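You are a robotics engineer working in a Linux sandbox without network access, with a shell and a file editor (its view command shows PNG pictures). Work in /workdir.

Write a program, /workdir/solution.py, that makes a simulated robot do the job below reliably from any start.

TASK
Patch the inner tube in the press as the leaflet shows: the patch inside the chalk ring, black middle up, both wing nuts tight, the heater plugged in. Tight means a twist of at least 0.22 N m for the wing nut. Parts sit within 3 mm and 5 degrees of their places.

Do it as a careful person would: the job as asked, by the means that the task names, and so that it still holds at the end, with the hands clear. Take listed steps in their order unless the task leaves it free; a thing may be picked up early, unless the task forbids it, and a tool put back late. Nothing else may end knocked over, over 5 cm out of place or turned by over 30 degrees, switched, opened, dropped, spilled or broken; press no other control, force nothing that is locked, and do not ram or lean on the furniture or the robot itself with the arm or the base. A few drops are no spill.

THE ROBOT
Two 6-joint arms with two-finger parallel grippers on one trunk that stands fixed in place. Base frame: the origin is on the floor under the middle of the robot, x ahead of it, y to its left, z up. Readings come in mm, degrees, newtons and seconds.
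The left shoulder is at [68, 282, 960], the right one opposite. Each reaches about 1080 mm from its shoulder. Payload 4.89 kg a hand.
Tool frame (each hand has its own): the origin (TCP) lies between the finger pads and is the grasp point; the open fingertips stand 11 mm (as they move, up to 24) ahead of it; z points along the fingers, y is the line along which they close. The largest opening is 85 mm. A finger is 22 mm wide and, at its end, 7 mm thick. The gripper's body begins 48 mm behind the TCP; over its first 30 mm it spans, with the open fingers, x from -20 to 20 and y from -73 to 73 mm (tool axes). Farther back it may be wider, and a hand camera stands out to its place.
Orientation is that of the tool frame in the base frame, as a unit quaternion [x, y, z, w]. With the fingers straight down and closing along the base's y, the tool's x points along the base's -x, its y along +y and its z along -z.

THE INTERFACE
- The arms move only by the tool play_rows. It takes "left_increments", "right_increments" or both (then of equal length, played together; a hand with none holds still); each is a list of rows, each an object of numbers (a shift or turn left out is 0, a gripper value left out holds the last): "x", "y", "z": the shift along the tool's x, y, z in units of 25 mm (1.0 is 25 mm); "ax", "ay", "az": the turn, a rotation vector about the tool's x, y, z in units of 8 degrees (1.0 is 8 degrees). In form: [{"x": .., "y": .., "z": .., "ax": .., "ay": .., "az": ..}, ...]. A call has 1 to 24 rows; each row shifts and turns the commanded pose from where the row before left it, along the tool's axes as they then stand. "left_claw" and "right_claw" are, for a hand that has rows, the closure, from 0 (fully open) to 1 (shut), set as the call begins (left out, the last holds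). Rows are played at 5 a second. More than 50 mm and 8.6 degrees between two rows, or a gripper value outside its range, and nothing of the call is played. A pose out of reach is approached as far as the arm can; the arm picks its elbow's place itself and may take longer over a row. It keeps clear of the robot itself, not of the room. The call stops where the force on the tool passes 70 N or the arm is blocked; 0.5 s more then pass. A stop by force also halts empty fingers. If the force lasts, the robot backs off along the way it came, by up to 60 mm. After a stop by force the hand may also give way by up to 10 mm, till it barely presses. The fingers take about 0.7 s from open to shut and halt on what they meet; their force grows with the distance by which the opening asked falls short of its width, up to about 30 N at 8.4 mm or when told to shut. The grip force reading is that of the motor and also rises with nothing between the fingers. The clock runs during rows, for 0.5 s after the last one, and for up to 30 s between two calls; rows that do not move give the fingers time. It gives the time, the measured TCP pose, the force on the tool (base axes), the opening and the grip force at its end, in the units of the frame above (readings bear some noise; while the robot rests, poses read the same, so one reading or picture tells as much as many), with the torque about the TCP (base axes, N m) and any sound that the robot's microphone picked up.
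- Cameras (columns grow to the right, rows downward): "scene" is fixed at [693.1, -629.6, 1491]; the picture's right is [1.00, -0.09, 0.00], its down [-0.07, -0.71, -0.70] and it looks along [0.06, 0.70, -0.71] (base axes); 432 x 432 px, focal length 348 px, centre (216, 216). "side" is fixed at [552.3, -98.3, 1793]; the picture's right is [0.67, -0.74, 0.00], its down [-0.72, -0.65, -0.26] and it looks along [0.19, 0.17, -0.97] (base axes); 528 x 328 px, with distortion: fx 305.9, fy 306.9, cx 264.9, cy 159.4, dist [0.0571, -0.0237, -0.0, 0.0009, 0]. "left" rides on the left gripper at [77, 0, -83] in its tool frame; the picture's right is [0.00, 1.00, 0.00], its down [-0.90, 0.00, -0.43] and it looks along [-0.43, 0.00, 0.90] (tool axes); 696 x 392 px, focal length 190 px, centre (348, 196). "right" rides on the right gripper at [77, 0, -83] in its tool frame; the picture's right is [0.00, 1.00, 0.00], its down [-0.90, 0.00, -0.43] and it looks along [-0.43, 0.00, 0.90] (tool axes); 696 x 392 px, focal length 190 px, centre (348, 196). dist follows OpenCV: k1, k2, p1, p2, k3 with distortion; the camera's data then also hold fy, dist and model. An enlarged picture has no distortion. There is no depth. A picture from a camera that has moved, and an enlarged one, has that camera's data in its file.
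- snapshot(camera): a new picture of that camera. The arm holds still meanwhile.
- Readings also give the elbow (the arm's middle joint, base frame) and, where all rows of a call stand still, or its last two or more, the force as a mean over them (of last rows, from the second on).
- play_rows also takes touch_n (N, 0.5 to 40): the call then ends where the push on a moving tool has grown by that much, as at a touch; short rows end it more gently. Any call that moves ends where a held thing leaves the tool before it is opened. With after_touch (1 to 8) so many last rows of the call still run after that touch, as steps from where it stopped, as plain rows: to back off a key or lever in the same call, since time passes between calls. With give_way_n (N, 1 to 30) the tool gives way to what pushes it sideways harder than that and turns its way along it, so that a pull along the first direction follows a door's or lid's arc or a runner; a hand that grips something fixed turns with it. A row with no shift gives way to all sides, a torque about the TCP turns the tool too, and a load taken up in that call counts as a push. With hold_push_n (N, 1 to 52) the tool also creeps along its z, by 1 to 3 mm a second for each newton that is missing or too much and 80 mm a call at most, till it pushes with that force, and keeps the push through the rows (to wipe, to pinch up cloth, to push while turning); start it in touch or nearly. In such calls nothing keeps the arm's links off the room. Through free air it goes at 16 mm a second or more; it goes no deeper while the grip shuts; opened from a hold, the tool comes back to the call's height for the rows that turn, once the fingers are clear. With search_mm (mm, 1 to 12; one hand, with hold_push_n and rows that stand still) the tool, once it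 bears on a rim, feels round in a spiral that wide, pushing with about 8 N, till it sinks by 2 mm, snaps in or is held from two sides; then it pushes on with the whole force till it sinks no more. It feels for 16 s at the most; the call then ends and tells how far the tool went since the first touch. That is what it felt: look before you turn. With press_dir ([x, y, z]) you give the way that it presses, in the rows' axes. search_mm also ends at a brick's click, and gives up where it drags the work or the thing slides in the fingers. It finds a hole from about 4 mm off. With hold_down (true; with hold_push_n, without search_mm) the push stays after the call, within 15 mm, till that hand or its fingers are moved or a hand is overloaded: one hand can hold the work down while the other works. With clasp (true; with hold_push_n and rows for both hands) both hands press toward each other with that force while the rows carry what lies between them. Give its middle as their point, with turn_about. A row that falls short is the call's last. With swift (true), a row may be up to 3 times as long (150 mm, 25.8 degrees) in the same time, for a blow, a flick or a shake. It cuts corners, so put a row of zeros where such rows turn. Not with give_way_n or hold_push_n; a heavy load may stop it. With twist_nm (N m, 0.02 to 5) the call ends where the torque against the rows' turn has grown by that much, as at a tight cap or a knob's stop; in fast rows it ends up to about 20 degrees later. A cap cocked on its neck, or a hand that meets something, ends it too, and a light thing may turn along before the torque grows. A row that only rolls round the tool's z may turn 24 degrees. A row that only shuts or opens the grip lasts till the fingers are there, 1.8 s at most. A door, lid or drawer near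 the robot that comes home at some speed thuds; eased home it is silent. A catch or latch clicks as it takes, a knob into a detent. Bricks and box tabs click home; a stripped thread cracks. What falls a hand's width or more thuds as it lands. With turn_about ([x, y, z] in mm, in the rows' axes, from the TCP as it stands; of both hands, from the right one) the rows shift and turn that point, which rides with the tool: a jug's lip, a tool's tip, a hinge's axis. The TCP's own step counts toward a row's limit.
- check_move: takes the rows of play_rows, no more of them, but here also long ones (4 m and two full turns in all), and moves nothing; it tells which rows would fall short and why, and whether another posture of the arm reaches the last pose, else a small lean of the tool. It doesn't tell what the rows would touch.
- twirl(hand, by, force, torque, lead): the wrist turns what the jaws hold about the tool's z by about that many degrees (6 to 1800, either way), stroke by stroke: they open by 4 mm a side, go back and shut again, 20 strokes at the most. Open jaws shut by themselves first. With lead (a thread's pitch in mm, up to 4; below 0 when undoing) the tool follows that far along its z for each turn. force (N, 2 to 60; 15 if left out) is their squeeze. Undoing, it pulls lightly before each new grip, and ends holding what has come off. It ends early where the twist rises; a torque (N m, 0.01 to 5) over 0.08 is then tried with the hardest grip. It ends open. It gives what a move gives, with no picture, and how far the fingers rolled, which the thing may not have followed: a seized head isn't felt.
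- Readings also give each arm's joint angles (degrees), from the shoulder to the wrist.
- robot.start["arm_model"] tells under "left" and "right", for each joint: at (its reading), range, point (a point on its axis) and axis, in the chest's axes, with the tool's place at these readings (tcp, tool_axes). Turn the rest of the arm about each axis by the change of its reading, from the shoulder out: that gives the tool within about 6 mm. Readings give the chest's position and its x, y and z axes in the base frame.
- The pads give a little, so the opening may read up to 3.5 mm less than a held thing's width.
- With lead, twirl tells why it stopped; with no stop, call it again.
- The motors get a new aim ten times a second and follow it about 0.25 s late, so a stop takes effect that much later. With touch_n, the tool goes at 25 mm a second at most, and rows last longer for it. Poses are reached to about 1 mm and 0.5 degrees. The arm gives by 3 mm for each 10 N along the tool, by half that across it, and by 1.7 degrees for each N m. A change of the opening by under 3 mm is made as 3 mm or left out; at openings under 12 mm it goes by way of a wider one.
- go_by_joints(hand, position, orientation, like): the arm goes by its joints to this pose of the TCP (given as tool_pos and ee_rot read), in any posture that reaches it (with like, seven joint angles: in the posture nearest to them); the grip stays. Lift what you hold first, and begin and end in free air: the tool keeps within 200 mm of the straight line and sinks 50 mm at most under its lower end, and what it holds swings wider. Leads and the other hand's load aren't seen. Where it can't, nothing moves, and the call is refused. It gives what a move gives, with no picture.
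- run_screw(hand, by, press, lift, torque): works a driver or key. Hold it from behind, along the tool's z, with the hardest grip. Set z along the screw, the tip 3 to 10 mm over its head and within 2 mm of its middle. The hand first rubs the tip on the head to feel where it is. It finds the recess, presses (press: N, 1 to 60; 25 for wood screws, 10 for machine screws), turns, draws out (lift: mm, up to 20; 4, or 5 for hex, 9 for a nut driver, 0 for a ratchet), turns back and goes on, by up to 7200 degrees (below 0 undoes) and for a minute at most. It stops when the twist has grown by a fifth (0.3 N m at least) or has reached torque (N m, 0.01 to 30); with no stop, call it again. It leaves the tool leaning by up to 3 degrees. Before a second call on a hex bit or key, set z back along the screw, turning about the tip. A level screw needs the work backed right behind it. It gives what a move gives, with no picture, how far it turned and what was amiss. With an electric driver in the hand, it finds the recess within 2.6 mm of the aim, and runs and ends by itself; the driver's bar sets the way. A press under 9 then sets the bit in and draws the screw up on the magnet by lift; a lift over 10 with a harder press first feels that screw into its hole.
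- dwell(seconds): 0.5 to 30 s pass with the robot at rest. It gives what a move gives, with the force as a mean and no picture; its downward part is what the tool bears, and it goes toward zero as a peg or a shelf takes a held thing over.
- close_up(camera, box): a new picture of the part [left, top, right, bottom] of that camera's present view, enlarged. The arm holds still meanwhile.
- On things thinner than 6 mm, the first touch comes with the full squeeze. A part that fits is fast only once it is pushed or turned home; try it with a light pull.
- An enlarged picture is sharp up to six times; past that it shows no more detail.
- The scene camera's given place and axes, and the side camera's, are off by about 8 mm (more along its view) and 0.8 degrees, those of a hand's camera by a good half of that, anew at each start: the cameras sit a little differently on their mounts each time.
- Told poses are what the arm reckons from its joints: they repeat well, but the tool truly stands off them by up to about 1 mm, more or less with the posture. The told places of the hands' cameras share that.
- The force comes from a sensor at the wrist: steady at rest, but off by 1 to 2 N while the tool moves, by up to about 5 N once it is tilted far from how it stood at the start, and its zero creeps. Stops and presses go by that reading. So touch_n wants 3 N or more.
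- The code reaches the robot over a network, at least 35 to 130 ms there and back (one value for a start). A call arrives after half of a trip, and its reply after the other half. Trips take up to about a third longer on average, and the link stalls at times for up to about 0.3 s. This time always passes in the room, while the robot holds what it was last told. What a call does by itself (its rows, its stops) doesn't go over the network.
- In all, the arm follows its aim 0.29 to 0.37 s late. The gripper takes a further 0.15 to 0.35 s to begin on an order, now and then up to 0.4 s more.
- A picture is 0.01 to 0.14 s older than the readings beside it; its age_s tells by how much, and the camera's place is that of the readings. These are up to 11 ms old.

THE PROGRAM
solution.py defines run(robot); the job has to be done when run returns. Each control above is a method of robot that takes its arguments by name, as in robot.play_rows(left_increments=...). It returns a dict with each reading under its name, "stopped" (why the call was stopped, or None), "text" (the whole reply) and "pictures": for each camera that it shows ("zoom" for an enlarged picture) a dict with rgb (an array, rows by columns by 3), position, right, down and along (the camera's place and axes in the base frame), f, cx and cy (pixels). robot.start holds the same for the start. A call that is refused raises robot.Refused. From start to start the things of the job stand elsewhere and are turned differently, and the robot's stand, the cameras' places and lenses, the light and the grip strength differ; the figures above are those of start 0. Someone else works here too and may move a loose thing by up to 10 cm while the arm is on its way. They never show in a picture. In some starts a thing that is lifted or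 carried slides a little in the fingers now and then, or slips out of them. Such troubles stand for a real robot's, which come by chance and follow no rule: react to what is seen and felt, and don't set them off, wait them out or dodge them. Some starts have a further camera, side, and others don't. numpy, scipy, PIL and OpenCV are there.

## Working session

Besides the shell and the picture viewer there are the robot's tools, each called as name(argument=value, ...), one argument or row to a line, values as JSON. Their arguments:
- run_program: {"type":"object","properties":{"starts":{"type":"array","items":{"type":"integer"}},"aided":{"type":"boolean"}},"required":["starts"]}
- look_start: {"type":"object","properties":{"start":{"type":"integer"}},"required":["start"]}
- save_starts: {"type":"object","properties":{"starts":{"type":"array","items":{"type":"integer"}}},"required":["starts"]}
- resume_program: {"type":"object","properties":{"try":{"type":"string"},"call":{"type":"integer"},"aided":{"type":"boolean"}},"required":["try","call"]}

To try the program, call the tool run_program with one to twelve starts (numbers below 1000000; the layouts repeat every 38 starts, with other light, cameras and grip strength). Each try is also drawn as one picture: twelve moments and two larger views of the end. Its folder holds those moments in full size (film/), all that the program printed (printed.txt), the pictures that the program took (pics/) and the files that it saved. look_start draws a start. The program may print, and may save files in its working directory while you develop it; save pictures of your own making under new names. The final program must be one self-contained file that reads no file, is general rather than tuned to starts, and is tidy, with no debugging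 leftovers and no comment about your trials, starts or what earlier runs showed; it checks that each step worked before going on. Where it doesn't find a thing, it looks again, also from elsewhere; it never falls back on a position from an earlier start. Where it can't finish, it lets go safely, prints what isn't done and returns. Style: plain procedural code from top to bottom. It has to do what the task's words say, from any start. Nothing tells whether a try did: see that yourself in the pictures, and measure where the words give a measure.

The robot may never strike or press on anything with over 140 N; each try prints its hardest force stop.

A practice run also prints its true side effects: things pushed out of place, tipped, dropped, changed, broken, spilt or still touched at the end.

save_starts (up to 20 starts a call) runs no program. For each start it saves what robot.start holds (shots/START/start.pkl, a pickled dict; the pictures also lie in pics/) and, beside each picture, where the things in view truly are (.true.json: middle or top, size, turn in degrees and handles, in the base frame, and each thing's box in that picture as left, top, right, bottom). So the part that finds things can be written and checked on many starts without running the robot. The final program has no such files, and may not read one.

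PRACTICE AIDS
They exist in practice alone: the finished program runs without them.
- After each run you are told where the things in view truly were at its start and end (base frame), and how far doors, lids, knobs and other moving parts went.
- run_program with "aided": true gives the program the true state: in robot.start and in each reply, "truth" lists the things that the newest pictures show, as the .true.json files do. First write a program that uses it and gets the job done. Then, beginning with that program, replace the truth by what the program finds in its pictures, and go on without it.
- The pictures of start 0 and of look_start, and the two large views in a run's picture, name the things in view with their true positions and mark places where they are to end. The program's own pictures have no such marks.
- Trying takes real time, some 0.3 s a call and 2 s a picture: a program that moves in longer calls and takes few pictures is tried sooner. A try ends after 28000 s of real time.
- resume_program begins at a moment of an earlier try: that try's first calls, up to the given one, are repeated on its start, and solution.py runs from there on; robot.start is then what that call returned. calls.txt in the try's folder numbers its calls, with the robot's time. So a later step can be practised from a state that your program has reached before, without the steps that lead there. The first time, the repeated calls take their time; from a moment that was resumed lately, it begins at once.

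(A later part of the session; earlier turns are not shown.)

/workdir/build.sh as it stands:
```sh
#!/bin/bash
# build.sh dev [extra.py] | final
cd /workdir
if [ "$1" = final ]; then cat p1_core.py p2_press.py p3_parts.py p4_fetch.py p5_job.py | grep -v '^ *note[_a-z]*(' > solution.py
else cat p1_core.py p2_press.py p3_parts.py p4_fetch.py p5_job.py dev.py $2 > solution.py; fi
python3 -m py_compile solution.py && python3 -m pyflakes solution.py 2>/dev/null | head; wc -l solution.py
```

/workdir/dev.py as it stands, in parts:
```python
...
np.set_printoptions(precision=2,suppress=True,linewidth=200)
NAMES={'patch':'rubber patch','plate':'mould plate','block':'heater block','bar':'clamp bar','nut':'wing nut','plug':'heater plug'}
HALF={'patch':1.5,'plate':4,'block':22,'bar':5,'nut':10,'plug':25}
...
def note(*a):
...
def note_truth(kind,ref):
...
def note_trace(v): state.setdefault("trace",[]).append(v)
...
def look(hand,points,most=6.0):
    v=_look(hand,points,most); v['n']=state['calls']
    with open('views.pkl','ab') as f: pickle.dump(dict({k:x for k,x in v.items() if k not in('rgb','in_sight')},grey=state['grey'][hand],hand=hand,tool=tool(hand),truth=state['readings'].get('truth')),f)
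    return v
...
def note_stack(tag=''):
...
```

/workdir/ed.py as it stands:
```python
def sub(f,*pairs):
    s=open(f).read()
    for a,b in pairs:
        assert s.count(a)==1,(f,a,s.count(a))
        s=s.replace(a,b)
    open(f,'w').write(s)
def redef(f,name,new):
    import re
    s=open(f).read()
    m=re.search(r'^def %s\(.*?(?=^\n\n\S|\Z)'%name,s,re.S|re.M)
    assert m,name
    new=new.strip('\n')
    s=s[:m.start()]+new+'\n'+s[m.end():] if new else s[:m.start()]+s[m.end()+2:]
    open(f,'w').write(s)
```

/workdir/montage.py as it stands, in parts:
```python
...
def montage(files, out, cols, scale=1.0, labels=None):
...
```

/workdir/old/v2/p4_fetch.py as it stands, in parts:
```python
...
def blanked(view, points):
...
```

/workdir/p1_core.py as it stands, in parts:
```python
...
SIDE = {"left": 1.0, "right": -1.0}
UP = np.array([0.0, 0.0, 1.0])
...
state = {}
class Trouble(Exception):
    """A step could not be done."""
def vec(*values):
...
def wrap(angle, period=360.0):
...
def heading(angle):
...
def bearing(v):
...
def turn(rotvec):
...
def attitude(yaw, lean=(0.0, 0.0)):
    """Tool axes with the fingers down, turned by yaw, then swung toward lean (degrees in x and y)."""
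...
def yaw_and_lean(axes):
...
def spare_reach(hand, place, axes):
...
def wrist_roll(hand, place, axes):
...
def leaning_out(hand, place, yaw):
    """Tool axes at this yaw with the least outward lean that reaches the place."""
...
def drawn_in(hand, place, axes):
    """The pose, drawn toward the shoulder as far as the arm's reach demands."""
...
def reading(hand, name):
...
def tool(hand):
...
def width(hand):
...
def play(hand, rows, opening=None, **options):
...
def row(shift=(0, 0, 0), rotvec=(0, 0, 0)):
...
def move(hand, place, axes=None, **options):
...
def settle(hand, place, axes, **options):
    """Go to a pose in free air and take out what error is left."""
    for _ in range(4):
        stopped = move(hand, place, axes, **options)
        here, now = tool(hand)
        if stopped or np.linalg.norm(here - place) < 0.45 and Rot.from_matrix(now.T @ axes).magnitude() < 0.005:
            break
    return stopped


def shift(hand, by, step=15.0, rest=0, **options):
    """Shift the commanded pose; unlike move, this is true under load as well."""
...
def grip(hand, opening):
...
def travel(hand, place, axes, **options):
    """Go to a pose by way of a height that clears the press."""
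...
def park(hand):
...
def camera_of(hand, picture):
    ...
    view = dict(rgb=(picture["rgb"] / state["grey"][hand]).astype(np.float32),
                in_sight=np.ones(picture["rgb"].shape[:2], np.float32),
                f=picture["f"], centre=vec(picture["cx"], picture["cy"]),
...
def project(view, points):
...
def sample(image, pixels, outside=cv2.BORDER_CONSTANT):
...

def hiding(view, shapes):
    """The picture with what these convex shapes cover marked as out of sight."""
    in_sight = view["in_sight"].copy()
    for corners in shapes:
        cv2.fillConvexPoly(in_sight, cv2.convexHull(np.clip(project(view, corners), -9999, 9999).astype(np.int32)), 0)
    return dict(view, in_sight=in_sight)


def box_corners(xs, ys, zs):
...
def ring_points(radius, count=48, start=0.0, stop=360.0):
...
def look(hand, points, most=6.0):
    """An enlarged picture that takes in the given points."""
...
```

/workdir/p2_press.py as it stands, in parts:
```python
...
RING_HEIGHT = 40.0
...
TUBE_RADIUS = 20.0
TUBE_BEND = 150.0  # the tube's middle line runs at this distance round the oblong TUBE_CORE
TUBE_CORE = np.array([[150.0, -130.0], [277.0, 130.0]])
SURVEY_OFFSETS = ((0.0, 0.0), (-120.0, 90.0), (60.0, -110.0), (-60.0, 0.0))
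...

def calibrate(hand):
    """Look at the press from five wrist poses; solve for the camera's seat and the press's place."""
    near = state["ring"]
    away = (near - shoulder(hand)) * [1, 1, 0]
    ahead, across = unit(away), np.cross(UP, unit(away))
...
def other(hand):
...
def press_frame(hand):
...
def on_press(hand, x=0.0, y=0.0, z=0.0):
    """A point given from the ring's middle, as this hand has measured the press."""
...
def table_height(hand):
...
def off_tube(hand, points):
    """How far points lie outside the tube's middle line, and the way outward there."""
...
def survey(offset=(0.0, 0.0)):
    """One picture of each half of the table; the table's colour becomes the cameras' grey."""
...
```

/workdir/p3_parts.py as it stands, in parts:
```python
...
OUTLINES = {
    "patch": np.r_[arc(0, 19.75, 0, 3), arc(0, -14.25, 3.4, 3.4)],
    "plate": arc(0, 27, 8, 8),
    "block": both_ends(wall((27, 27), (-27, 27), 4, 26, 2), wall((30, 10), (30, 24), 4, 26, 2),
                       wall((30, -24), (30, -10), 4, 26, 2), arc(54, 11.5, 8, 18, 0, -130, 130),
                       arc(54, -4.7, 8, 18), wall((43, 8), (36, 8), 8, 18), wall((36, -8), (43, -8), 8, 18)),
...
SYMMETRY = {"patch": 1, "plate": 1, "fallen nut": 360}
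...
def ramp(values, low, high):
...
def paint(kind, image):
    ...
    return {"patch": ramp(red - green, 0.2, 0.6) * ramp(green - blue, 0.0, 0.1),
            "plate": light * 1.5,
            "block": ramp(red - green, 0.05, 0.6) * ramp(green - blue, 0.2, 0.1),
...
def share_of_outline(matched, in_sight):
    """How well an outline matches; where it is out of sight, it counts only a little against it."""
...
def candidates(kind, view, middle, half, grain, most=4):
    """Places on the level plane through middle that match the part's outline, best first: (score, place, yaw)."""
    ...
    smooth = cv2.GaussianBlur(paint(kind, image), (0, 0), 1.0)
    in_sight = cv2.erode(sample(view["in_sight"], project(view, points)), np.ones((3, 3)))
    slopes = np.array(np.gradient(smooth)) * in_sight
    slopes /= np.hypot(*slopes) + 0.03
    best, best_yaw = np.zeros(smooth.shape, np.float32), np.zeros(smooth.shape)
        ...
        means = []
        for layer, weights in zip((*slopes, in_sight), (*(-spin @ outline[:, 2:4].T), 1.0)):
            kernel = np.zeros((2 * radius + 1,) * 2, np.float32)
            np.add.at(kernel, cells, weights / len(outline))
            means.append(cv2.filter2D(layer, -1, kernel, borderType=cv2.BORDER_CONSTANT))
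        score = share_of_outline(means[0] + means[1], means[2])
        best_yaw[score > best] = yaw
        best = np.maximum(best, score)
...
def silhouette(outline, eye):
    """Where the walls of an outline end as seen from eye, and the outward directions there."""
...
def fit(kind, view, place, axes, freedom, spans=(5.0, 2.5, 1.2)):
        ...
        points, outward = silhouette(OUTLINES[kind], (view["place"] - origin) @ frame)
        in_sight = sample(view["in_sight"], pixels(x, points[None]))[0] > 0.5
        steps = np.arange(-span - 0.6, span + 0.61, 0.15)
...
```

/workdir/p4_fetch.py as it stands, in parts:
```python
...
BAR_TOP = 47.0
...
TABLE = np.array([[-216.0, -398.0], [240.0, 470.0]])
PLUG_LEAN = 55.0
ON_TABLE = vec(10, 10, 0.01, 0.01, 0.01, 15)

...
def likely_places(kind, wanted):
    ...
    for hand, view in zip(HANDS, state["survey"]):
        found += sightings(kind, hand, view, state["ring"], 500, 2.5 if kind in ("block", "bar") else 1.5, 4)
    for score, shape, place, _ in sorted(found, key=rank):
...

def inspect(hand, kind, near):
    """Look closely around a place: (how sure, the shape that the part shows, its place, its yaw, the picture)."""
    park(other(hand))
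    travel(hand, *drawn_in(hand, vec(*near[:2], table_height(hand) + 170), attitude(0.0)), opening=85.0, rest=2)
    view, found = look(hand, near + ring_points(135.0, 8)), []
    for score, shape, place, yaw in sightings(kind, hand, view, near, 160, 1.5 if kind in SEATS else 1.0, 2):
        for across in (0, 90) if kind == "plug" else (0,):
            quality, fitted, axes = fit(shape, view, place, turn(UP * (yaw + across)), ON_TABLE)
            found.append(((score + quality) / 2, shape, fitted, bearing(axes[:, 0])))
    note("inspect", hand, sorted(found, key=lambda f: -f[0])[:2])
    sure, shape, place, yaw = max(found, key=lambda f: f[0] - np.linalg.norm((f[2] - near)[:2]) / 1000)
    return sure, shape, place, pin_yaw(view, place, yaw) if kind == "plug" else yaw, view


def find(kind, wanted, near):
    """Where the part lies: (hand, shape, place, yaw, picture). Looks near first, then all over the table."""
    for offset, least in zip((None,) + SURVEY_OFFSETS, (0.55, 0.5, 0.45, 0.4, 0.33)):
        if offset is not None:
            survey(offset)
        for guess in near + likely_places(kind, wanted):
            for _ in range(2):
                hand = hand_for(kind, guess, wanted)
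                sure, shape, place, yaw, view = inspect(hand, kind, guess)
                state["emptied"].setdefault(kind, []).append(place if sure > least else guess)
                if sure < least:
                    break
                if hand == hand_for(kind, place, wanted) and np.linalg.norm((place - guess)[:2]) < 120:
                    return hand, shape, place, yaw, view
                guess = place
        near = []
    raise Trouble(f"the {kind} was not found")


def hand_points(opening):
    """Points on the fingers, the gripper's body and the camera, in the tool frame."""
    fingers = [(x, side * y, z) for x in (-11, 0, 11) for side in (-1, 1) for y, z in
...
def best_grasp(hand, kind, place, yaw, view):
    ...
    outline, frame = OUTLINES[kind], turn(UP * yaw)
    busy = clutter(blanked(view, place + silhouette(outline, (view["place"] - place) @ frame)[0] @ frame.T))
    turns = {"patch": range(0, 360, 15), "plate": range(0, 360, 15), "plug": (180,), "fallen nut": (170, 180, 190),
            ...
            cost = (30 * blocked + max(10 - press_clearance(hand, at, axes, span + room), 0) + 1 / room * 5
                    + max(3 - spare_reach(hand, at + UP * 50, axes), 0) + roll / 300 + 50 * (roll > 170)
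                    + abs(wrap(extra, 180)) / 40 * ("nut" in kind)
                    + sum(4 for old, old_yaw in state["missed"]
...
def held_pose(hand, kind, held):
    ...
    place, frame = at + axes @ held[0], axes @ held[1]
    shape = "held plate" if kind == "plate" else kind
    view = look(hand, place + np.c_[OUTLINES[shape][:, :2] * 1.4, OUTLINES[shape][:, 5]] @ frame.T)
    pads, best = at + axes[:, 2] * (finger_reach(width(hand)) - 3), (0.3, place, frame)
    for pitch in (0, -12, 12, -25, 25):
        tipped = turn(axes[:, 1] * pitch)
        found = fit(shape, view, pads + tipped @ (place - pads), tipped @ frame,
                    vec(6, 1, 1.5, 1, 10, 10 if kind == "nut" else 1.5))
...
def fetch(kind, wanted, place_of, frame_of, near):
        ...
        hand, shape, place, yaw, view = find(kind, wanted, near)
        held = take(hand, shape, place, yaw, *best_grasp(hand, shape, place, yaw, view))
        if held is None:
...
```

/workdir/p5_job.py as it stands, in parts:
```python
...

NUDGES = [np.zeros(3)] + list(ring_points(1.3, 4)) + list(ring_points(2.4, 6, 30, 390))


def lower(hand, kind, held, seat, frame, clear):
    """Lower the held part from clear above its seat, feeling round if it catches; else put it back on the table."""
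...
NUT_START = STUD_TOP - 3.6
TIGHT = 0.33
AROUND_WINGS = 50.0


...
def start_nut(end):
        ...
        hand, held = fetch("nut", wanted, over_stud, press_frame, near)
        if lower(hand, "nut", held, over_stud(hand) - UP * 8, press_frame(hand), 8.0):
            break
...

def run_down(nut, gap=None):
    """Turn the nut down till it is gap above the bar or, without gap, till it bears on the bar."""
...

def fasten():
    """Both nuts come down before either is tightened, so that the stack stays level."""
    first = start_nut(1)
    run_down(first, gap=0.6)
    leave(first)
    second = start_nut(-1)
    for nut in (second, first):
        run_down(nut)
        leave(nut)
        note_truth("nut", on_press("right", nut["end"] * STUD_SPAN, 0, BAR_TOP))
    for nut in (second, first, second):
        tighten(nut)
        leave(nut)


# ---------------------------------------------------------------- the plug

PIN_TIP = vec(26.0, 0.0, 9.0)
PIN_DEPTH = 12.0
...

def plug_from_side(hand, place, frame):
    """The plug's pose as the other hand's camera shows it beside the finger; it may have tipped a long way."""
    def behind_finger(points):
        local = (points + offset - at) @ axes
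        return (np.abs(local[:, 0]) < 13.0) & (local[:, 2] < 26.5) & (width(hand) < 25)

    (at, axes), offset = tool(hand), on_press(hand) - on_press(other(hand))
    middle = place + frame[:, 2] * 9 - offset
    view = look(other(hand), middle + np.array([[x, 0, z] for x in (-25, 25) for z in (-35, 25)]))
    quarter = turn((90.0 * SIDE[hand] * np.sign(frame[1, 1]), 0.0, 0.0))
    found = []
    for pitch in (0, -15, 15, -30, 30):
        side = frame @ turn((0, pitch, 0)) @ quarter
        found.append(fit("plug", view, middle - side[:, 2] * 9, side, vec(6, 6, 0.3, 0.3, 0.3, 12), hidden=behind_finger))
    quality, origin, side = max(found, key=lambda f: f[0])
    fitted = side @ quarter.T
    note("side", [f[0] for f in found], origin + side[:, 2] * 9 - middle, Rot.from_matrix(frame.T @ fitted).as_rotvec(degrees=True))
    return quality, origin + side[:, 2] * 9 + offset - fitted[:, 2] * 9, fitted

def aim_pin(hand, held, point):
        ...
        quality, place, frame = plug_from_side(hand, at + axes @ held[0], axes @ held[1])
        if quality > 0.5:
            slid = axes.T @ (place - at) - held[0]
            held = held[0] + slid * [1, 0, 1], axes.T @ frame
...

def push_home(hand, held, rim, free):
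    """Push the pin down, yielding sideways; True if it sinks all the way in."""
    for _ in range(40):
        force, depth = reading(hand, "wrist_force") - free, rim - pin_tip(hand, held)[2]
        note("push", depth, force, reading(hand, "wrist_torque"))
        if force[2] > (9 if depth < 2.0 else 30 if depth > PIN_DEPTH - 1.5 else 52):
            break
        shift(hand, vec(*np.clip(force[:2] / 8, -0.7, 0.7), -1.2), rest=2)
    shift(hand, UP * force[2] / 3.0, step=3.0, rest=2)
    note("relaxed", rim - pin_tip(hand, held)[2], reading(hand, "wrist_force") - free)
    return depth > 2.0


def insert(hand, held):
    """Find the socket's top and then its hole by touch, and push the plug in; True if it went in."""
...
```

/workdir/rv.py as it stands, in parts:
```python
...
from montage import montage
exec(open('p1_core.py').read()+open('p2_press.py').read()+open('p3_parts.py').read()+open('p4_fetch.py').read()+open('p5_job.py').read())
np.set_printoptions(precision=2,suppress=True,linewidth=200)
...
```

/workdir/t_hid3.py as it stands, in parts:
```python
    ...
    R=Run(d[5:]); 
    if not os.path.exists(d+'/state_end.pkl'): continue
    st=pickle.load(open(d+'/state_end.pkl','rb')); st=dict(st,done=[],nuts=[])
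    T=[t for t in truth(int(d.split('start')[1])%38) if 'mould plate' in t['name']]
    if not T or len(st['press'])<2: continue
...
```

```bash
cd /workdir && python3 - <<'E'
from ed import *
sub('p3_parts.py',('"plate": light * 1.5,','"plate": np.maximum(light, -0.2) * 1.5,'),('+ 0.03\n','+ 0.06\n'))
E
cat > t_all.py <<'E'
from rv import *
import sys
N={'patch':'rubber patch','plate':'mould plate','block':'heater block','bar':'clamp bar','nut':'wing nut','plug':'heater plug'}
res={}
for d in sum([sorted(glob.glob('runs/%s_*'%a)) for a in sys.argv[1:]],[]):
    R=Run(d[5:])
    if not os.path.exists(d+'/state_end.pkl'): continue
    st=pickle.load(open(d+'/state_end.pkl','rb'))
    if len(st['press'])<2: continue
    for m in R.meta:
        if not(905<m['tool'][0][2]<915 and m['n']>26 and m['truth']): continue
        h=m['hand']; ring=st['press'][h][0]
        placed=lambda k:any(N[k] in t['name'] and np.linalg.norm((t['centre']-ring)[:2])<70 for t in m['truth'])
        state.update(st,done=['block'] if placed('block') else [],nuts=st['nuts'] if placed('nut') else [])
        v=table_in(h,R.view(m['n'])); near=vec(*m['tool'][0][:2],740)
        for kind in N:
            T=[np.array(t['centre']) for t in m['truth'] if N[kind] in t['name']]
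            for score,shape,place,yaw in sightings(kind,h,v,near,160,1.5 if kind in SEATS else 1.0,2):
                q,f,A=max((fit(shape,v,place,turn(UP*(yaw+a)),ON_TABLE) for a in ((0,90) if kind=='plug' else (0,))),key=lambda f:f[0])
                e=min([np.linalg.norm((t-f)[:2]) for t in T]+[999])
                res.setdefault(shape,[]).append(((score+q)/2,e,np.linalg.norm((f-near)[:2]),d[5:].replace('start',''),m['n'],f[2]-740))
for k,r in res.items():
    t=sorted(x for x in r if x[1]<8 and x[2]<100 and (k!='patch' or x[5]>10)); f=sorted((x for x in r if x[1]>40),reverse=True)
    print(k,'true',' '.join('%.2f(%s:%d)'%(x[0],x[3],x[4]) for x in t[:4]),'median %.2f'%np.median([x[0] for x in t]),'\n    false',' '.join('%.2f(%s:%d)'%(x[0],x[3],x[4]) for x in f[:5]))
E
python3 t_all.py 023 025
```

```text
patch true 0.90(025_17:29) 0.90(025_20:29) 0.90(025_3:29) 0.90(025_0:29) median 0.90 
    false 0.14(025_30:51) 0.12(025_17:50) 0.11(025_10:49) 0.11(025_30:51) 0.11(025_20:52)
plate true 0.29(025_3:429) 0.31(025_3:241) 0.33(025_3:161) 0.34(025_3:365) median 0.38 
    false 0.32(023_0:400) 0.32(023_0:310) 0.32(025_28:103) 0.32(025_0:363) 0.32(025_28:115)
block true 0.73(025_30:51) 0.80(025_17:149) 0.81(025_9:170) 0.81(025_28:91) median 0.84 
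    false 0.24(025_30:51) 0.24(025_30:77) 0.24(025_20:147) 0.23(025_10:49) 0.23(025_9:170)
bar true 0.68(025_9:193) 0.68(025_3:473) 0.68(025_3:125) 0.68(025_3:449) median 0.70 
    false 0.43(025_9:202) 0.41(025_3:387) 0.41(025_30:101) 0.41(025_3:165) 0.41(025_3:185)
nut true 0.22(025_20:397) 0.23(025_20:387) 0.23(025_20:320) 0.24(025_20:330) median 0.68 
    false 0.38(025_3:87) 0.36(025_20:312) 0.36(025_3:363) 0.36(023_0:496) 0.36(025_28:69)
fallen nut true 0.21(025_20:227) 0.22(025_30:185) 0.23(025_0:211) 0.24(025_30:124) median 0.37 
    false 0.53(025_3:501) 0.51(025_3:209) 0.51(025_3:325) 0.51(025_3:449) 0.51(025_3:389)
plug true 0.34(025_3:299) 0.51(023_0:562) 0.51(023_0:550) 0.51(023_0:574) median 0.74 
    false 0.54(025_3:269) 0.50(025_3:393) 0.48(025_3:255) 0.47(025_3:197) 0.46(025_3:209)
```

```bash
cd /workdir && python3 - <<'E'
from rv import *
N={'patch':'rubber patch','plate':'mould plate','block':'heater block','bar':'clamp bar','nut':'wing nut','plug':'heater plug'}
ims=[];lab=[]
def show(tag,n,kind,only=None,k=1):
    R=Run(tag); st=pickle.load(open(R.d+'/state_end.pkl','rb')); m=R.meta[R.idx[n]]; h=m['hand']; state.update(st)
    v=table_in(h,R.view(n)); near=vec(*m['tool'][0][:2],740); F=[]
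    for score,shape,place,yaw in sightings(kind,h,v,near,160,1.5 if kind in SEATS else 1.0,2):
        q,f,A=max((fit(shape,v,place,turn(UP*(yaw+a)),ON_TABLE) for a in ((0,90) if kind=='plug' else (0,))),key=lambda f:f[0])
        if only in(None,shape): F.append(((score+q)/2,score,q,shape,f,A))
    for s,sc,q,shape,f,A in sorted(F,key=lambda f:-f[0])[:k]:
        ims.append(R.overlay(n,shape,(f,A),220)); lab.append('%s:%d %s %.2f %.2f'%(tag[4:],n,shape[:3],sc,q))
for n in (501,209): show('025_3',n,'nut','fallen nut')
show('025_3',87,'nut','nut')
for n in (269,393,299): show('025_3',n,'plug')
show('023_0',562,'plug'); show('025_9',202,'bar',k=2)
for n in (397,387,320,330,227): show('025_20',n,'nut','fallen nut')
show('025_30',185,'nut','fallen nut')
montage(ims,'m1.png',5,1.0,lab)
E
```

```text
(no output)
```

View /workdir/m1.png

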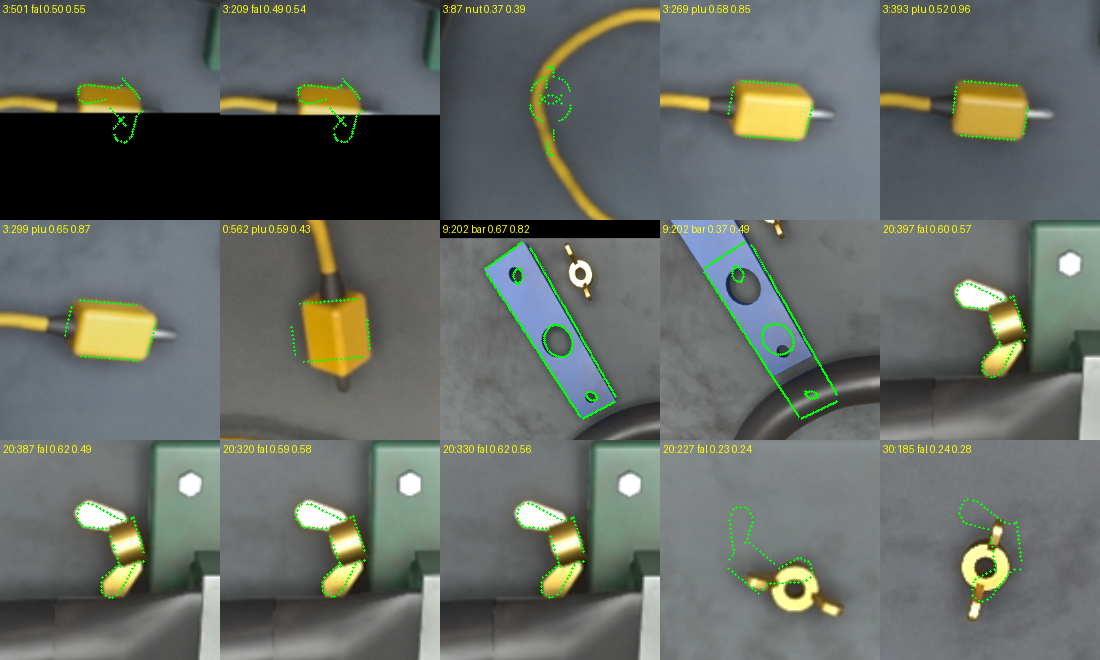

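```bash
cd /workdir && cat > _e.py <<'E'
from ed import *
# ---- hidden mask instead of in-sight mask
sub('p1_core.py',('in_sight=np.ones(picture["rgb"].shape[:2], np.float32),','hidden=np.zeros(picture["rgb"].shape[:2], np.float32),'))
redef('p1_core.py','hiding','''
def hiding(view, shapes):
    """The picture with what these convex shapes cover marked as hidden."""
    hidden = view["hidden"].copy()
    for corners in shapes:
        cv2.fillConvexPoly(hidden, cv2.convexHull(np.clip(project(view, corners), -9999, 9999).astype(np.int32)), 1)
    return dict(view, hidden=hidden)
''')
sub('p3_parts.py',
('''    in_sight = cv2.erode(sample(view["in_sight"], project(view, points)), np.ones((3, 3)))
    slopes = np.array(np.gradient(smooth)) * in_sight
''','''    in_sight = 1 - cv2.dilate(sample(view["hidden"], project(view, points)), np.ones((3, 3)))
    slopes = np.array(np.gradient(smooth)) * in_sight * cv2.erode((image.max(2) > 0).astype(np.uint8), np.ones((7, 7)))
'''),
('''            means.append(cv2.filter2D(layer, -1, kernel, borderType=cv2.BORDER_CONSTANT))
        score = share_of_outline(means[0] + means[1], means[2])
''','''            means.append(cv2.filter2D(layer, -1, kernel, borderType=cv2.BORDER_CONSTANT))
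        score = share_of_outline(means[0] + means[1], 1 - means[2])
'''),
('zip((*slopes, in_sight),','zip((*slopes, hidden),'),
('''    in_sight = 1 - cv2.dilate(sample(view["hidden"], project(view, points)), np.ones((3, 3)))
    slopes = np.array(np.gradient(smooth)) * in_sight * cv2.erode((image.max(2) > 0).astype(np.uint8), np.ones((7, 7)))
''','''    hidden = cv2.dilate(sample(view["hidden"], project(view, points)), np.ones((3, 3)))
    pictured = cv2.erode((image.max(2) > 0).astype(np.uint8), np.ones((7, 7)))
    slopes = np.array(np.gradient(smooth)) * (1 - hidden) * pictured
'''),
('in_sight = sample(view["in_sight"], pixels(x, points[None]))[0] > 0.5','in_sight = sample(view["hidden"], pixels(x, points[None]))[0] < 0.5'))
sub('rv.py',('in_sight=np.ones(','hidden=np.zeros('))
sub('dev.py',("'in_sight'","'hidden'"))
sub('p2_press.py',('''                    calibrate(hand)
                return
''','''                    calibrate(hand)
                survey()
                return
'''))

# ---- finding and taking
sub('p4_fetch.py',
('''PLUG_LEAN = 55.0
''','''HIDING_PLACES = ((15.0, 190.0), (15.0, -190.0), (100.0, 270.0), (100.0, -270.0))
PLUG_LEAN = 55.0
'''),
('found += sightings(kind, hand, view, state["ring"], 500,','found += sightings(kind, hand, table_in(hand, view), state["ring"], 500,'))
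redef('p4_fetch.py','inspect','''
def inspect(hand, kind, near):
    """Look closely around a place, from both sides if it is by the tube.

    Returns how sure the best find is, the shape that the part shows, its place, its yaw and the picture.
    """
    park(other(hand))
    (off, outward), found = off_tube(hand, near), []
    for facing in (0.0, 0.9 * bearing(outward)) if abs(off) < 30 else (0.0,):
        travel(hand, *drawn_in(hand, vec(*near[:2], table_height(hand) + 170), attitude(facing)), opening=85.0, rest=2)
        view = table_in(hand, look(hand, near + ring_points(135.0, 8)))
        for score, shape, place, yaw in sightings(kind, hand, view, near, 160, 1.5 if kind in SEATS else 1.0, 3):
            for across in (0, 90) if kind == "plug" else (0,):
                quality, fitted, axes = fit(shape, view, place, turn(UP * (yaw + across)), ON_TABLE)
                found.append(((score + quality) / 2, shape, fitted, bearing(axes[:, 0]), view))
    note("inspect", hand, [f[:4] for f in sorted(found, key=lambda f: -f[0])[:2]])
    sure, shape, place, yaw, view = max(found, key=lambda f: f[0] - np.linalg.norm((f[2] - near)[:2]) / 2000)
    return sure, shape, place, pin_yaw(view, place, yaw) if kind == "plug" else yaw, view
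''')
redef('p4_fetch.py','find','''
def find(kind, wanted, near):
    """Where the part lies: (hand, shape, place, yaw, picture). Looks near first, then all over the table."""
    least = 0.39 if kind == "plate" else 0.47
    for offset in (None,) + SURVEY_OFFSETS:
        if offset is not None:
            survey(offset)
        under_tube = [on_press(wanted, x, y, -RING_HEIGHT) for x, y in HIDING_PLACES if offset == SURVEY_OFFSETS[0]]
        for guess in near + likely_places(kind, wanted) + under_tube:
            for _ in range(2):
                hand = hand_for(kind, guess, wanted)
                sure, shape, place, yaw, view = inspect(hand, kind, guess)
                state["emptied"].setdefault(kind, []).append(place if sure > least else guess)
                if sure < least:
                    break
                if hand == hand_for(kind, place, wanted) and np.linalg.norm((place - guess)[:2]) < 120:
                    return hand, shape, place, yaw, view
                guess = place
        near = []
    raise Trouble(f"the {kind} was not found")
''')
redef('p4_fetch.py','clutter','''
def tube_overlap(hand, place, points):
    """By how much points come too near the tube, or reach past it, as seen from a part at place."""
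    off = off_tube(hand, points)[0] * np.sign(off_tube(hand, place)[0])
    return max(TUBE_RADIUS + 10.0 - off.min(), 0.0)


def finger_corners(at, axes, opening):
    return at + box_corners((-11, 11), (-opening / 2 - 12, 0, opening / 2 + 12), (11,)) @ axes.T


def clutter(view):
    """How much each pixel differs from the bare table: coloured or bright things stand in the fingers' way."""
    high, low = view["rgb"].max(2), view["rgb"].min(2)
    odd = np.maximum(ramp((high - low) / (high + 0.15), 0.12, 0.22), ramp(low, 1.5, 1.8))
    return (odd * (1 - view["hidden"])).astype(np.float32)
''')
sub('p4_fetch.py',
('busy = clutter(blanked(view, place + silhouette(outline, (view["place"] - place) @ frame)[0] @ frame.T))',
 'busy = clutter(hiding(view, [place + silhouette(outline, (view["place"] - place) @ frame)[0] @ frame.T]))'),
('''                    + max(3 - spare_reach(hand, at + UP * 50, axes), 0) + roll / 300 + 50 * (roll > 170)
''','''                    + tube_overlap(hand, place, finger_corners(at, axes, span + room)) / 4
                    + max(3 - spare_reach(hand, at + UP * 50, axes), 0) + roll / 300 + 50 * (roll > 170)
'''))
redef('p4_fetch.py','take','''
def reach_down(hand, kind, at, axes, aside):
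    """Lower the open fingers to a grasp, by way of aside where the tube is in their way; False if they are held up."""
    beside_tube = np.linalg.norm(aside) > 0.5
    if beside_tube:
        move(hand, at + aside + UP * (OUTLINES[kind][:, 5].max() + 3 - GRIPS[kind][2]), axes, step=4.0, touch_n=4.0)
        shift(hand, (at - tool(hand)[0]) * [1, 1, 0], step=2.0, rest=1, touch_n=12.0)
        shift(hand, (at - tool(hand)[0]) * UP, step=2.0, rest=1, touch_n=12.0)
    elif move(hand, at, axes, step=4.0, touch_n=4.0) and tool(hand)[0][2] > at[2] + 0.7:
        shift(hand, UP * 2, rest=1)
        move(hand, at, axes, step=2.0, touch_n=5.0)
    note("reached", tool(hand)[0] - at, aside, reading(hand, "wrist_force"))
    return tool(hand)[0][2] < at[2] + 3


def take(hand, kind, place, yaw, extra, opening, on_table=True):
    """Look once more from close by and grip the part; returns its pose in the tool frame, or None."""
    pitch, outline = pitch_needed(hand, kind), OUTLINES[kind]
    at, axes = grasp_pose(kind, place, yaw + extra, pitch)
    hover = max(table_height(hand) + 50.0 - place[2], 25.0)
    travel(hand, *drawn_in(hand, at + UP * hover, axes), opening=opening, rest=2)
    view = look(hand, place + ring_points(np.abs(outline[:, :2]).max() + 18, 8))
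    quality, fitted, frame = fit(kind, table_in(hand, view) if on_table else view, place, turn(UP * yaw), ON_TABLE)
    note("hover", kind, quality, fitted, fitted - place, wrap(bearing(frame[:, 0]) - yaw))
    if quality < 0.22 or np.linalg.norm(fitted - place) > 6:
        return None
    if kind not in ("patch", "plate"):
        yaw = bearing(frame[:, 0])
    at, axes = grasp_pose(kind, fitted, yaw + extra, pitch)
    off, outward = off_tube(hand, fitted)
    away = np.sign(off) * outward * on_table
    aside = away * tube_overlap(hand, fitted, finger_corners(at, axes, opening))
    settle(hand, *drawn_in(hand, at + aside + UP * hover, axes))
    gripped = reach_down(hand, kind, at, axes, aside) and grip(hand, GRIPS[kind][1]) and holds(hand, kind)
    note("gripped", kind, width(hand), reading(hand, "gripper_force"), tool(hand)[0] - at, reading(hand, "wrist_force"))
    if not gripped:
        state["missed"].append((fitted, yaw + extra))
        grip(hand, opening)
        shift(hand, UP * hover + aside)
        return None
    at, axes = tool(hand)
    slide = tube_overlap(hand, fitted, fitted + outline[:, :2] @ frame[:, :2].T) * on_table
    if slide > 0:
        shift(hand, away * slide + UP * 0.5, step=4.0, touch_n=25.0)
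    alike = extra - wrap(extra, SYMMETRY.get(kind, 180)) if kind in SEATS or kind == "nut" else 0
    frame = turn(UP * (yaw + alike))
    if on_table:
        state["taken from"] = fitted + away * slide, frame
    return axes.T @ (fitted - at) * [1, 0, 1], axes.T @ frame


def drag_out(hand, place):
    """Grip the plate under the tube from both sides, slide it along to where the tube yields, and out from under it."""
    outward = off_tube(hand, place)[1]
    yaw = min(bearing(outward) + vec(-90, 90), key=lambda y: abs(wrist_roll(hand, place, attitude(y))))
    at, axes = grasp_pose("plate", place, yaw, 0.0)
    side = np.sign(place[1] - on_press(hand)[1])
    corner = on_press(hand, TUBE_CORE[0, 0], side * TUBE_CORE[1, 1], -RING_HEIGHT)
    outward = heading(side * min(abs(bearing(outward)), 150.0))
    along, out = corner + outward * TUBE_BEND, corner + outward * (TUBE_BEND + 40.0)
    travel(hand, *drawn_in(hand, at + UP * 60, axes), opening=80.0, rest=2)
    if reach_down(hand, "plate", at, axes, np.zeros(3)) and grip(hand, GRIPS["plate"][1]) and holds(hand, "plate"):
        for leg in (along - place, out - along):
            shift(hand, leg * [1, 1, 0], step=3.0, touch_n=25.0)
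            note("dragged", tool(hand)[0] - at, width(hand), reading(hand, "wrist_force"))
    grip(hand, 85.0)
    shift(hand, UP * 60, step=6.0)
    return out
''')
sub('p4_fetch.py',
('''    shape = "held plate" if kind == "plate" else kind
    view = look(hand, place + np.c_[OUTLINES[shape][:, :2] * 1.4, OUTLINES[shape][:, 5]] @ frame.T)
''','''    view = look(hand, place + np.c_[OUTLINES[kind][:, :2] * 1.4, OUTLINES[kind][:, 5]] @ frame.T)
'''),
('found = fit(shape, view, pads','found = fit(kind, view, pads'),
('''        held = take(hand, shape, place, yaw, *best_grasp''','''        if kind == "plate" and abs(off_tube(hand, place)[0]) < 16:
            near = [drag_out(hand, place)]
            continue
        held = take(hand, shape, place, yaw, *best_grasp'''))

# ---- the stack
redef('p5_job.py','lower','''
def sink(hand, place, axes, entry):
    """Lower the tool to place; below the height entry, yield sideways to what rubs. Returns the height left."""
    play(hand, [row()] * 2)
    free = reading(hand, "wrist_force")
    move(hand, place - UP * 4, axes, step=2.5, touch_n=4.0)
    for _ in range(8):
        gap = tool(hand)[0][2] - place[2]
        if not 1.0 < gap < entry:
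            break
        shift(hand, vec(*np.clip((reading(hand, "wrist_force") - free)[:2] / 8, -0.7, 0.7), -1.2), rest=2)
        note("yield", gap, reading(hand, "wrist_force") - free)
        if reading(hand, "wrist_force")[2] - free[2] > 7:
            break
        shift(hand, UP * -(gap + 1), step=2.0, touch_n=4.0)
    return tool(hand)[0][2] - place[2]


def lower(hand, kind, held, seat, clear):
    """Lower the held part from clear above its seat, feeling round if it catches; else put it back on the table."""
    entry, tolerance = LOWERING[kind]
    for nudge in NUDGES:
        if kind != "plate":
            held = held_pose(hand, kind, held)
        place, axes = tool_for(held, seat + nudge, press_frame(hand))
        level = axes
        if spare_reach(hand, place + UP * clear, axes) < 1:
            place, axes = tool_for(held, seat + nudge, leaning_out(hand, place + UP * clear, yaw_and_lean(axes)[0]) @ held[1])
        if not holds(hand, kind) or axes[:, 2] @ level[:, 2] < np.cos(np.radians(5)) or axes[2, 2] > -0.85:
            break
        settle(hand, place + UP * clear, axes)
        note_truth(kind, seat + nudge + UP * clear)
        gap = sink(hand, place, axes, entry)
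        corner = place[2] + axes[2, 2] * finger_reach(width(hand)) - 11 * abs(axes[2, 0])
        note("lowered", kind, tool(hand)[0] - place, seat[2] - corner, reading(hand, "wrist_force"))
        if holds(hand, kind) and gap < tolerance + max(seat[2] - corner, 0):
            return True
        shift(hand, UP * (clear - gap), rest=1)
    if holds(hand, kind):
        set_down(hand, *tool_for(held, *state["taken from"]))
    return False
''')
sub('p5_job.py',('''30, 390))
''','''30, 390))
# height over its seat below which a part is on the studs, and below which it counts as seated
LOWERING = {"patch": (0.0, 2.5), "plate": (0.0, 10.0), "block": (38.0, 2.5), "bar": (20.5, 2.5), "nut": (2.8, 1.2)}
'''))
redef('p5_job.py','stack','''
def lying_on_press(hand, kind):
    """Where the part lies on the press, as (place, yaw), or None."""
    seat, size = on_press(hand, z=SEATS[kind]), np.abs(OUTLINES[kind][:, :2]).max()
    at, axes = grasp_pose(kind, seat, state["press"][hand][1], pitch_needed(hand, kind))
    if np.linalg.norm((tool(hand)[0] - at)[:2]) > 20:
        travel(hand, *drawn_in(hand, at + UP * 60, axes), opening=85.0, rest=2)
    view = look(hand, seat + ring_points(size + 25, 8))
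    starts = [(seat, state["press"][hand][1])] + [found[1:] for found in candidates(kind, view, seat, size + 25, 1.0, 1)]
    fits = [fit(kind, view, place, turn(UP * yaw), ON_TABLE) for place, yaw in starts]
    quality, place, frame = fits[0] if fits[0][0] > fits[1][0] - 0.1 else fits[1]
    note("placed", kind, [f[0] for f in fits], place - seat)
    note_stack()
    return (place, wrap(bearing(frame[:, 0]), 180)) if quality > 0.45 else None


def stack(kind):
    """Put the patch, the plate, the block or the bar on its seat in the press, and set it right if it lies off."""
    on_studs = kind in ("block", "bar")
    clear = LOWERING[kind][0] + 6.5 if on_studs else 16.0
    opening, near, lying = GRIPS[kind][0] + 14, [], None
    for attempt in range(10):
        if lying is None:
            hand, held = fetch(kind, "right", lambda h: on_press(h, z=SEATS[kind] + clear), press_frame, near)
        else:
            held = take(hand, kind, *lying, 0, opening, on_table=False)
            shift(hand, UP * clear, rest=1)
        seat = on_press(hand, z=SEATS[kind])
        if held is not None and lower(hand, kind, held, seat, clear):
            grip(hand, opening)
            shift(hand, UP * 35, rest=2)
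        near = [vec(*tool(hand)[0][:2], table_height(hand))]
        lying = lying_on_press(hand, kind)
        if lying is not None and np.linalg.norm(lying[0] - seat) < (2.5 if on_studs else min(1.5 + 0.25 * attempt, 2.2)):
            return
    raise Trouble(f"the {kind} does not sit in its place")
''')

# ---- the nuts
sub('p5_job.py',('''TIGHT = 0.33
''','''LOOSE_TURN = 2100.0  # degrees that bring a nut from the start of its thread to just above the bar
BEARING = 0.09
TIGHT = 0.32
'''))
redef('p5_job.py','stroke','''
def count_turn(nut, degrees):
    nut["wings"] = yaw_and_lean(tool(nut["hand"])[1])[0]
    nut["turned"] += degrees
    nut["height"] = max(NUT_START - THREAD_PITCH * nut["turned"] / 360, BAR_TOP + 0.5)
    if not holds(nut["hand"], "nut"):
        raise Trouble("a wing nut came off its stud")


def stroke(nut, degrees=180.0):
    """Turn the nut by its hub, half a turn at the most; True if the twist rose on the way."""
    hand = nut["hand"]
    wind_back(nut)
    before = wrist_roll(hand, *tool(hand))
    stopped = roll(hand, degrees, 0.0, THREAD_PITCH * degrees / 360, twist_nm=0.15)
    note("stroke", nut["end"], nut["turned"], width(hand), reading(hand, "wrist_force"), reading(hand, "wrist_torque"), bool(stopped))
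    count_turn(nut, before - wrist_roll(hand, *tool(hand)))
    return bool(stopped)
''')
sub('p5_job.py',
('over_stud(hand) - UP * 8, press_frame(hand), 8.0)','over_stud(hand) - UP * 8, 8.0)'),
('''    for _ in range(4):
        for _ in range(3):
            stroke(nut)
        if shift(hand, UP * 3, step=1.0, touch_n=4.0):
            return nut
        shift(hand, UP * -5, step=1.0, touch_n=4.0)
        nut.update(height=NUT_START, turned=0.0)
''','''    for _ in range(8):
        stroke(nut)
        before = tool(hand)[0][2]
        shift(hand, UP * 3, step=1.0, rest=2)
        rise = tool(hand)[0][2] - before
        note("pull", rise, reading(hand, "wrist_force"))
        shift(hand, UP * -3, step=1.0, rest=1)
        if rise < 1.7:
            return nut
        nut.update(height=NUT_START, turned=0.0)
'''))
redef('p5_job.py','run_down','''
def run_down(nut):
    """Turn the nut down till it is just above the bar, or bears on it."""
    stops = 0
    while nut["turned"] < LOOSE_TURN - 10 and stops < 3:
        stops = stops + 1 if stroke(nut, min(LOOSE_TURN - nut["turned"], 180.0)) else 0
''')
redef('p5_job.py','tighten','''
def tighten(nut, degrees):
    """Turn the nut in small steps by so many degrees, and on while it bears; True if the wrist measures it tight."""
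    hand = nut["hand"]
    wind_back(nut)
    play(hand, [row()] * 3)
    slack, twist, turned = reading(hand, "wrist_torque")[2], 0.0, 0.0
    grip(hand, 0.0)
    while twist < TIGHT and turned < 160 and (turned < degrees or twist > BEARING):
        step = 5.0 if twist < BEARING else 3.0 if twist < 0.2 else 1.5
        play(hand, [row(rotvec=(0, 0, step))] + [row()] * 2)
        if reading(hand, "wrist_torque")[2] - slack > TIGHT:
            note_trace("!%d" % round((reading(hand, "wrist_torque")[2] - slack) * 100))
            play(hand, [row()] * 4)
        twist, turned = reading(hand, "wrist_torque")[2] - slack, turned + step
        note_trace(round(twist * 100))
    note("tighten", nut["end"], nut["turned"], turned, slack, width(hand), reading(hand, "wrist_force"), state.pop("trace"))
    count_turn(nut, turned)
    nut["wings"] += HUB_SLIP * (twist > 0.2)
    return twist >= TIGHT
''')
sub('p5_job.py',('''AROUND_WINGS = 50.0
''','''HUB_SLIP = 17.0  # degrees by which a tight nut lags behind the fingers
AROUND_WINGS = 50.0
'''))
redef('p5_job.py','fasten','''
def fasten():
    """Bring both nuts down, then tighten them by turns, so that the stack stays level."""
    for end in (1, -1):
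        nut = start_nut(end)
        run_down(nut)
        leave(nut)
        note_stack()
    mate, tight = state["nuts"][0], 0
    for _ in range(40):
        tight = tight + 1 if tighten(nut, max(mate["turned"] + 20 - nut["turned"], 15)) else 0
        leave(nut)
        if tight == 3:
            note_stack()
            return
        nut, mate = mate, nut
    raise Trouble("the wing nuts do not get tight")
''')

# ---- the plug
redef('p5_job.py','plug_from_side','''
def plug_from_side(hand, place, frame):
    """The plug's pose as the other hand's camera shows it beside the finger; it may have tipped a long way."""
    (at, axes), offset = tool(hand), on_press(hand) - on_press(other(hand))
    middle = place + frame[:, 2] * 9 - offset
    view = look(other(hand), middle + box_corners((-25, 25), (0,), (-35, 25)))
    if holds(hand, "plug"):
        view = hiding(view, [at - offset + box_corners((-13, 13), (-9, 9), (-40, 26.5)) @ axes.T])
    quarter = turn((90.0 * SIDE[hand] * np.sign(frame[1, 1]), 0.0, 0.0))
    found = []
    for pitch in (0, -15, 15, -30, 30):
        side = frame @ turn((0, pitch, 0)) @ quarter
        found.append(fit("plug", view, middle - side[:, 2] * 9, side, vec(6, 6, 0.3, 0.3, 0.3, 12)))
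    quality, origin, side = max(found, key=lambda f: f[0])
    fitted = side @ quarter.T
    note("side", [f[0] for f in found], origin + side[:, 2] * 9 - middle, Rot.from_matrix(frame.T @ fitted).as_rotvec(degrees=True))
    return quality, origin + side[:, 2] * 9 + offset - fitted[:, 2] * 9, fitted
''')
sub('p5_job.py',('if quality > 0.5:\n            slid','if quality > 0.42:\n            slid'))
redef('p5_job.py','push_home','''
def push_home(hand, held, rim, free):
    """Push the pin down, yielding sideways, till it snaps home or goes no further; True if it is in the hole."""
    for _ in range(50):
        force, depth = reading(hand, "wrist_force") - free, rim - pin_tip(hand, held)[2]
        state["snapped"] = "snap" in state["readings"]["text"]
        note("push", depth, force)
        if state["snapped"] or force[2] > (9 if depth < 2.0 else 50) or depth > PIN_DEPTH + 4:
            break
        shift(hand, vec(*np.clip(force[:2] / 8, -0.7, 0.7), -1.2), rest=2)
    shift(hand, UP * max(force[2], 0.0) / 2.5, step=3.0, rest=2)
    note("relaxed", rim - pin_tip(hand, held)[2], reading(hand, "wrist_force") - free)
    return depth > 2.0
''')
redef('p5_job.py','plug_in','''
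def seat_plug(hand, held):
    """Let go of the plug in its socket and see that it is home; if it stands proud, grip it anew and push again."""
    home = on_press(hand, z=SOCKET_TOP - PIN_DEPTH) - PIN_DOWN @ PIN_TIP
    for _ in range(4):
        grip(hand, 45.0)
        shift(hand, tool(hand)[1][:, 2] * -70, rest=2)
        quality, place, _ = plug_from_side(hand, home + UP * 3 * (not state["snapped"]), PIN_DOWN)
        note_stack()
        if quality < 0.35:
            return state["snapped"]
        if place[2] < home[2] + (3.0 if state["snapped"] else 1.5):
            return True
        move(hand, *tool_for(held, vec(*home[:2], place[2]), PIN_DOWN), step=8.0, rest=3)
        free = reading(hand, "wrist_force")
        grip(hand, 0.0)
        push_home(hand, held, on_press(hand, z=SOCKET_TOP)[2], free)
    return False


def plug_in():
    def over_socket(hand):
        return on_press(hand, z=SOCKET_TOP + 12) - PIN_DOWN @ PIN_TIP

    for _ in range(4):
        hand, held = fetch("plug", "right", over_socket, lambda h: PIN_DOWN, [])
        watch_from_side(other(hand), on_press(hand, z=SOCKET_TOP + 25))
        if insert(hand, held) and seat_plug(hand, held):
            return
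        if holds(hand, "plug"):
            set_down(hand, *tool_for(held, *state["taken from"]))
        survey()
    raise Trouble("the plug does not go home")
''')
E
python3 _e.py && ./build.sh dev && python3 t_all.py 023 025 | grep -A1 "^fallen\|^plug"
```

```text
1381 solution.py
fallen nut true 0.21(025_20:227) 0.22(025_30:185) 0.23(025_0:211) 0.24(025_30:124) median 0.37 
    false 0.45(025_3:75) 0.45(025_3:253) 0.45(025_3:113) 0.45(025_3:175) 0.44(025_3:271)
plug true 0.34(025_3:299) 0.51(023_0:562) 0.51(023_0:550) 0.51(023_0:574) median 0.74 
    false 0.50(025_3:393) 0.43(025_0:29) 0.43(025_3:115) 0.43(025_3:283) 0.43(025_10:49)
```

```bash
cd /workdir && ./build.sh dev && grep -c "" p?_*.py && python3 - <<'E'
import json,pickle
s=pickle.load(open('shots/0/start.pkl','rb'))
print([k for k in s.keys()]); print(s['arm_model']['right']['range'])
E
```

```text
1381 solution.py
p1_core.py:270
p2_press.py:165
p3_parts.py:154
p4_fetch.py:352
p5_job.py:384
['stopped', 'text', 'clock', 'left_tool_pos', 'left_ee_rot', 'left_wrist_force', 'left_wrist_torque', 'left_gripper_width', 'left_gripper_force', 'left_joint angles', 'left_elbow', 'right_tool_pos', 'right_ee_rot', 'right_wrist_force', 'right_wrist_torque', 'right_gripper_width', 'right_gripper_force', 'right_joint angles', 'right_elbow', 'chest position', 'chest axes', 'pictures', 'arm_model']
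[[-170.0, 170.0], [-95.0, 112.0], [0.0, 0.0], [2.0, 164.0], [-66.0, 273.0], [-170.0, 170.0], [-175.0, 175.0]]
```

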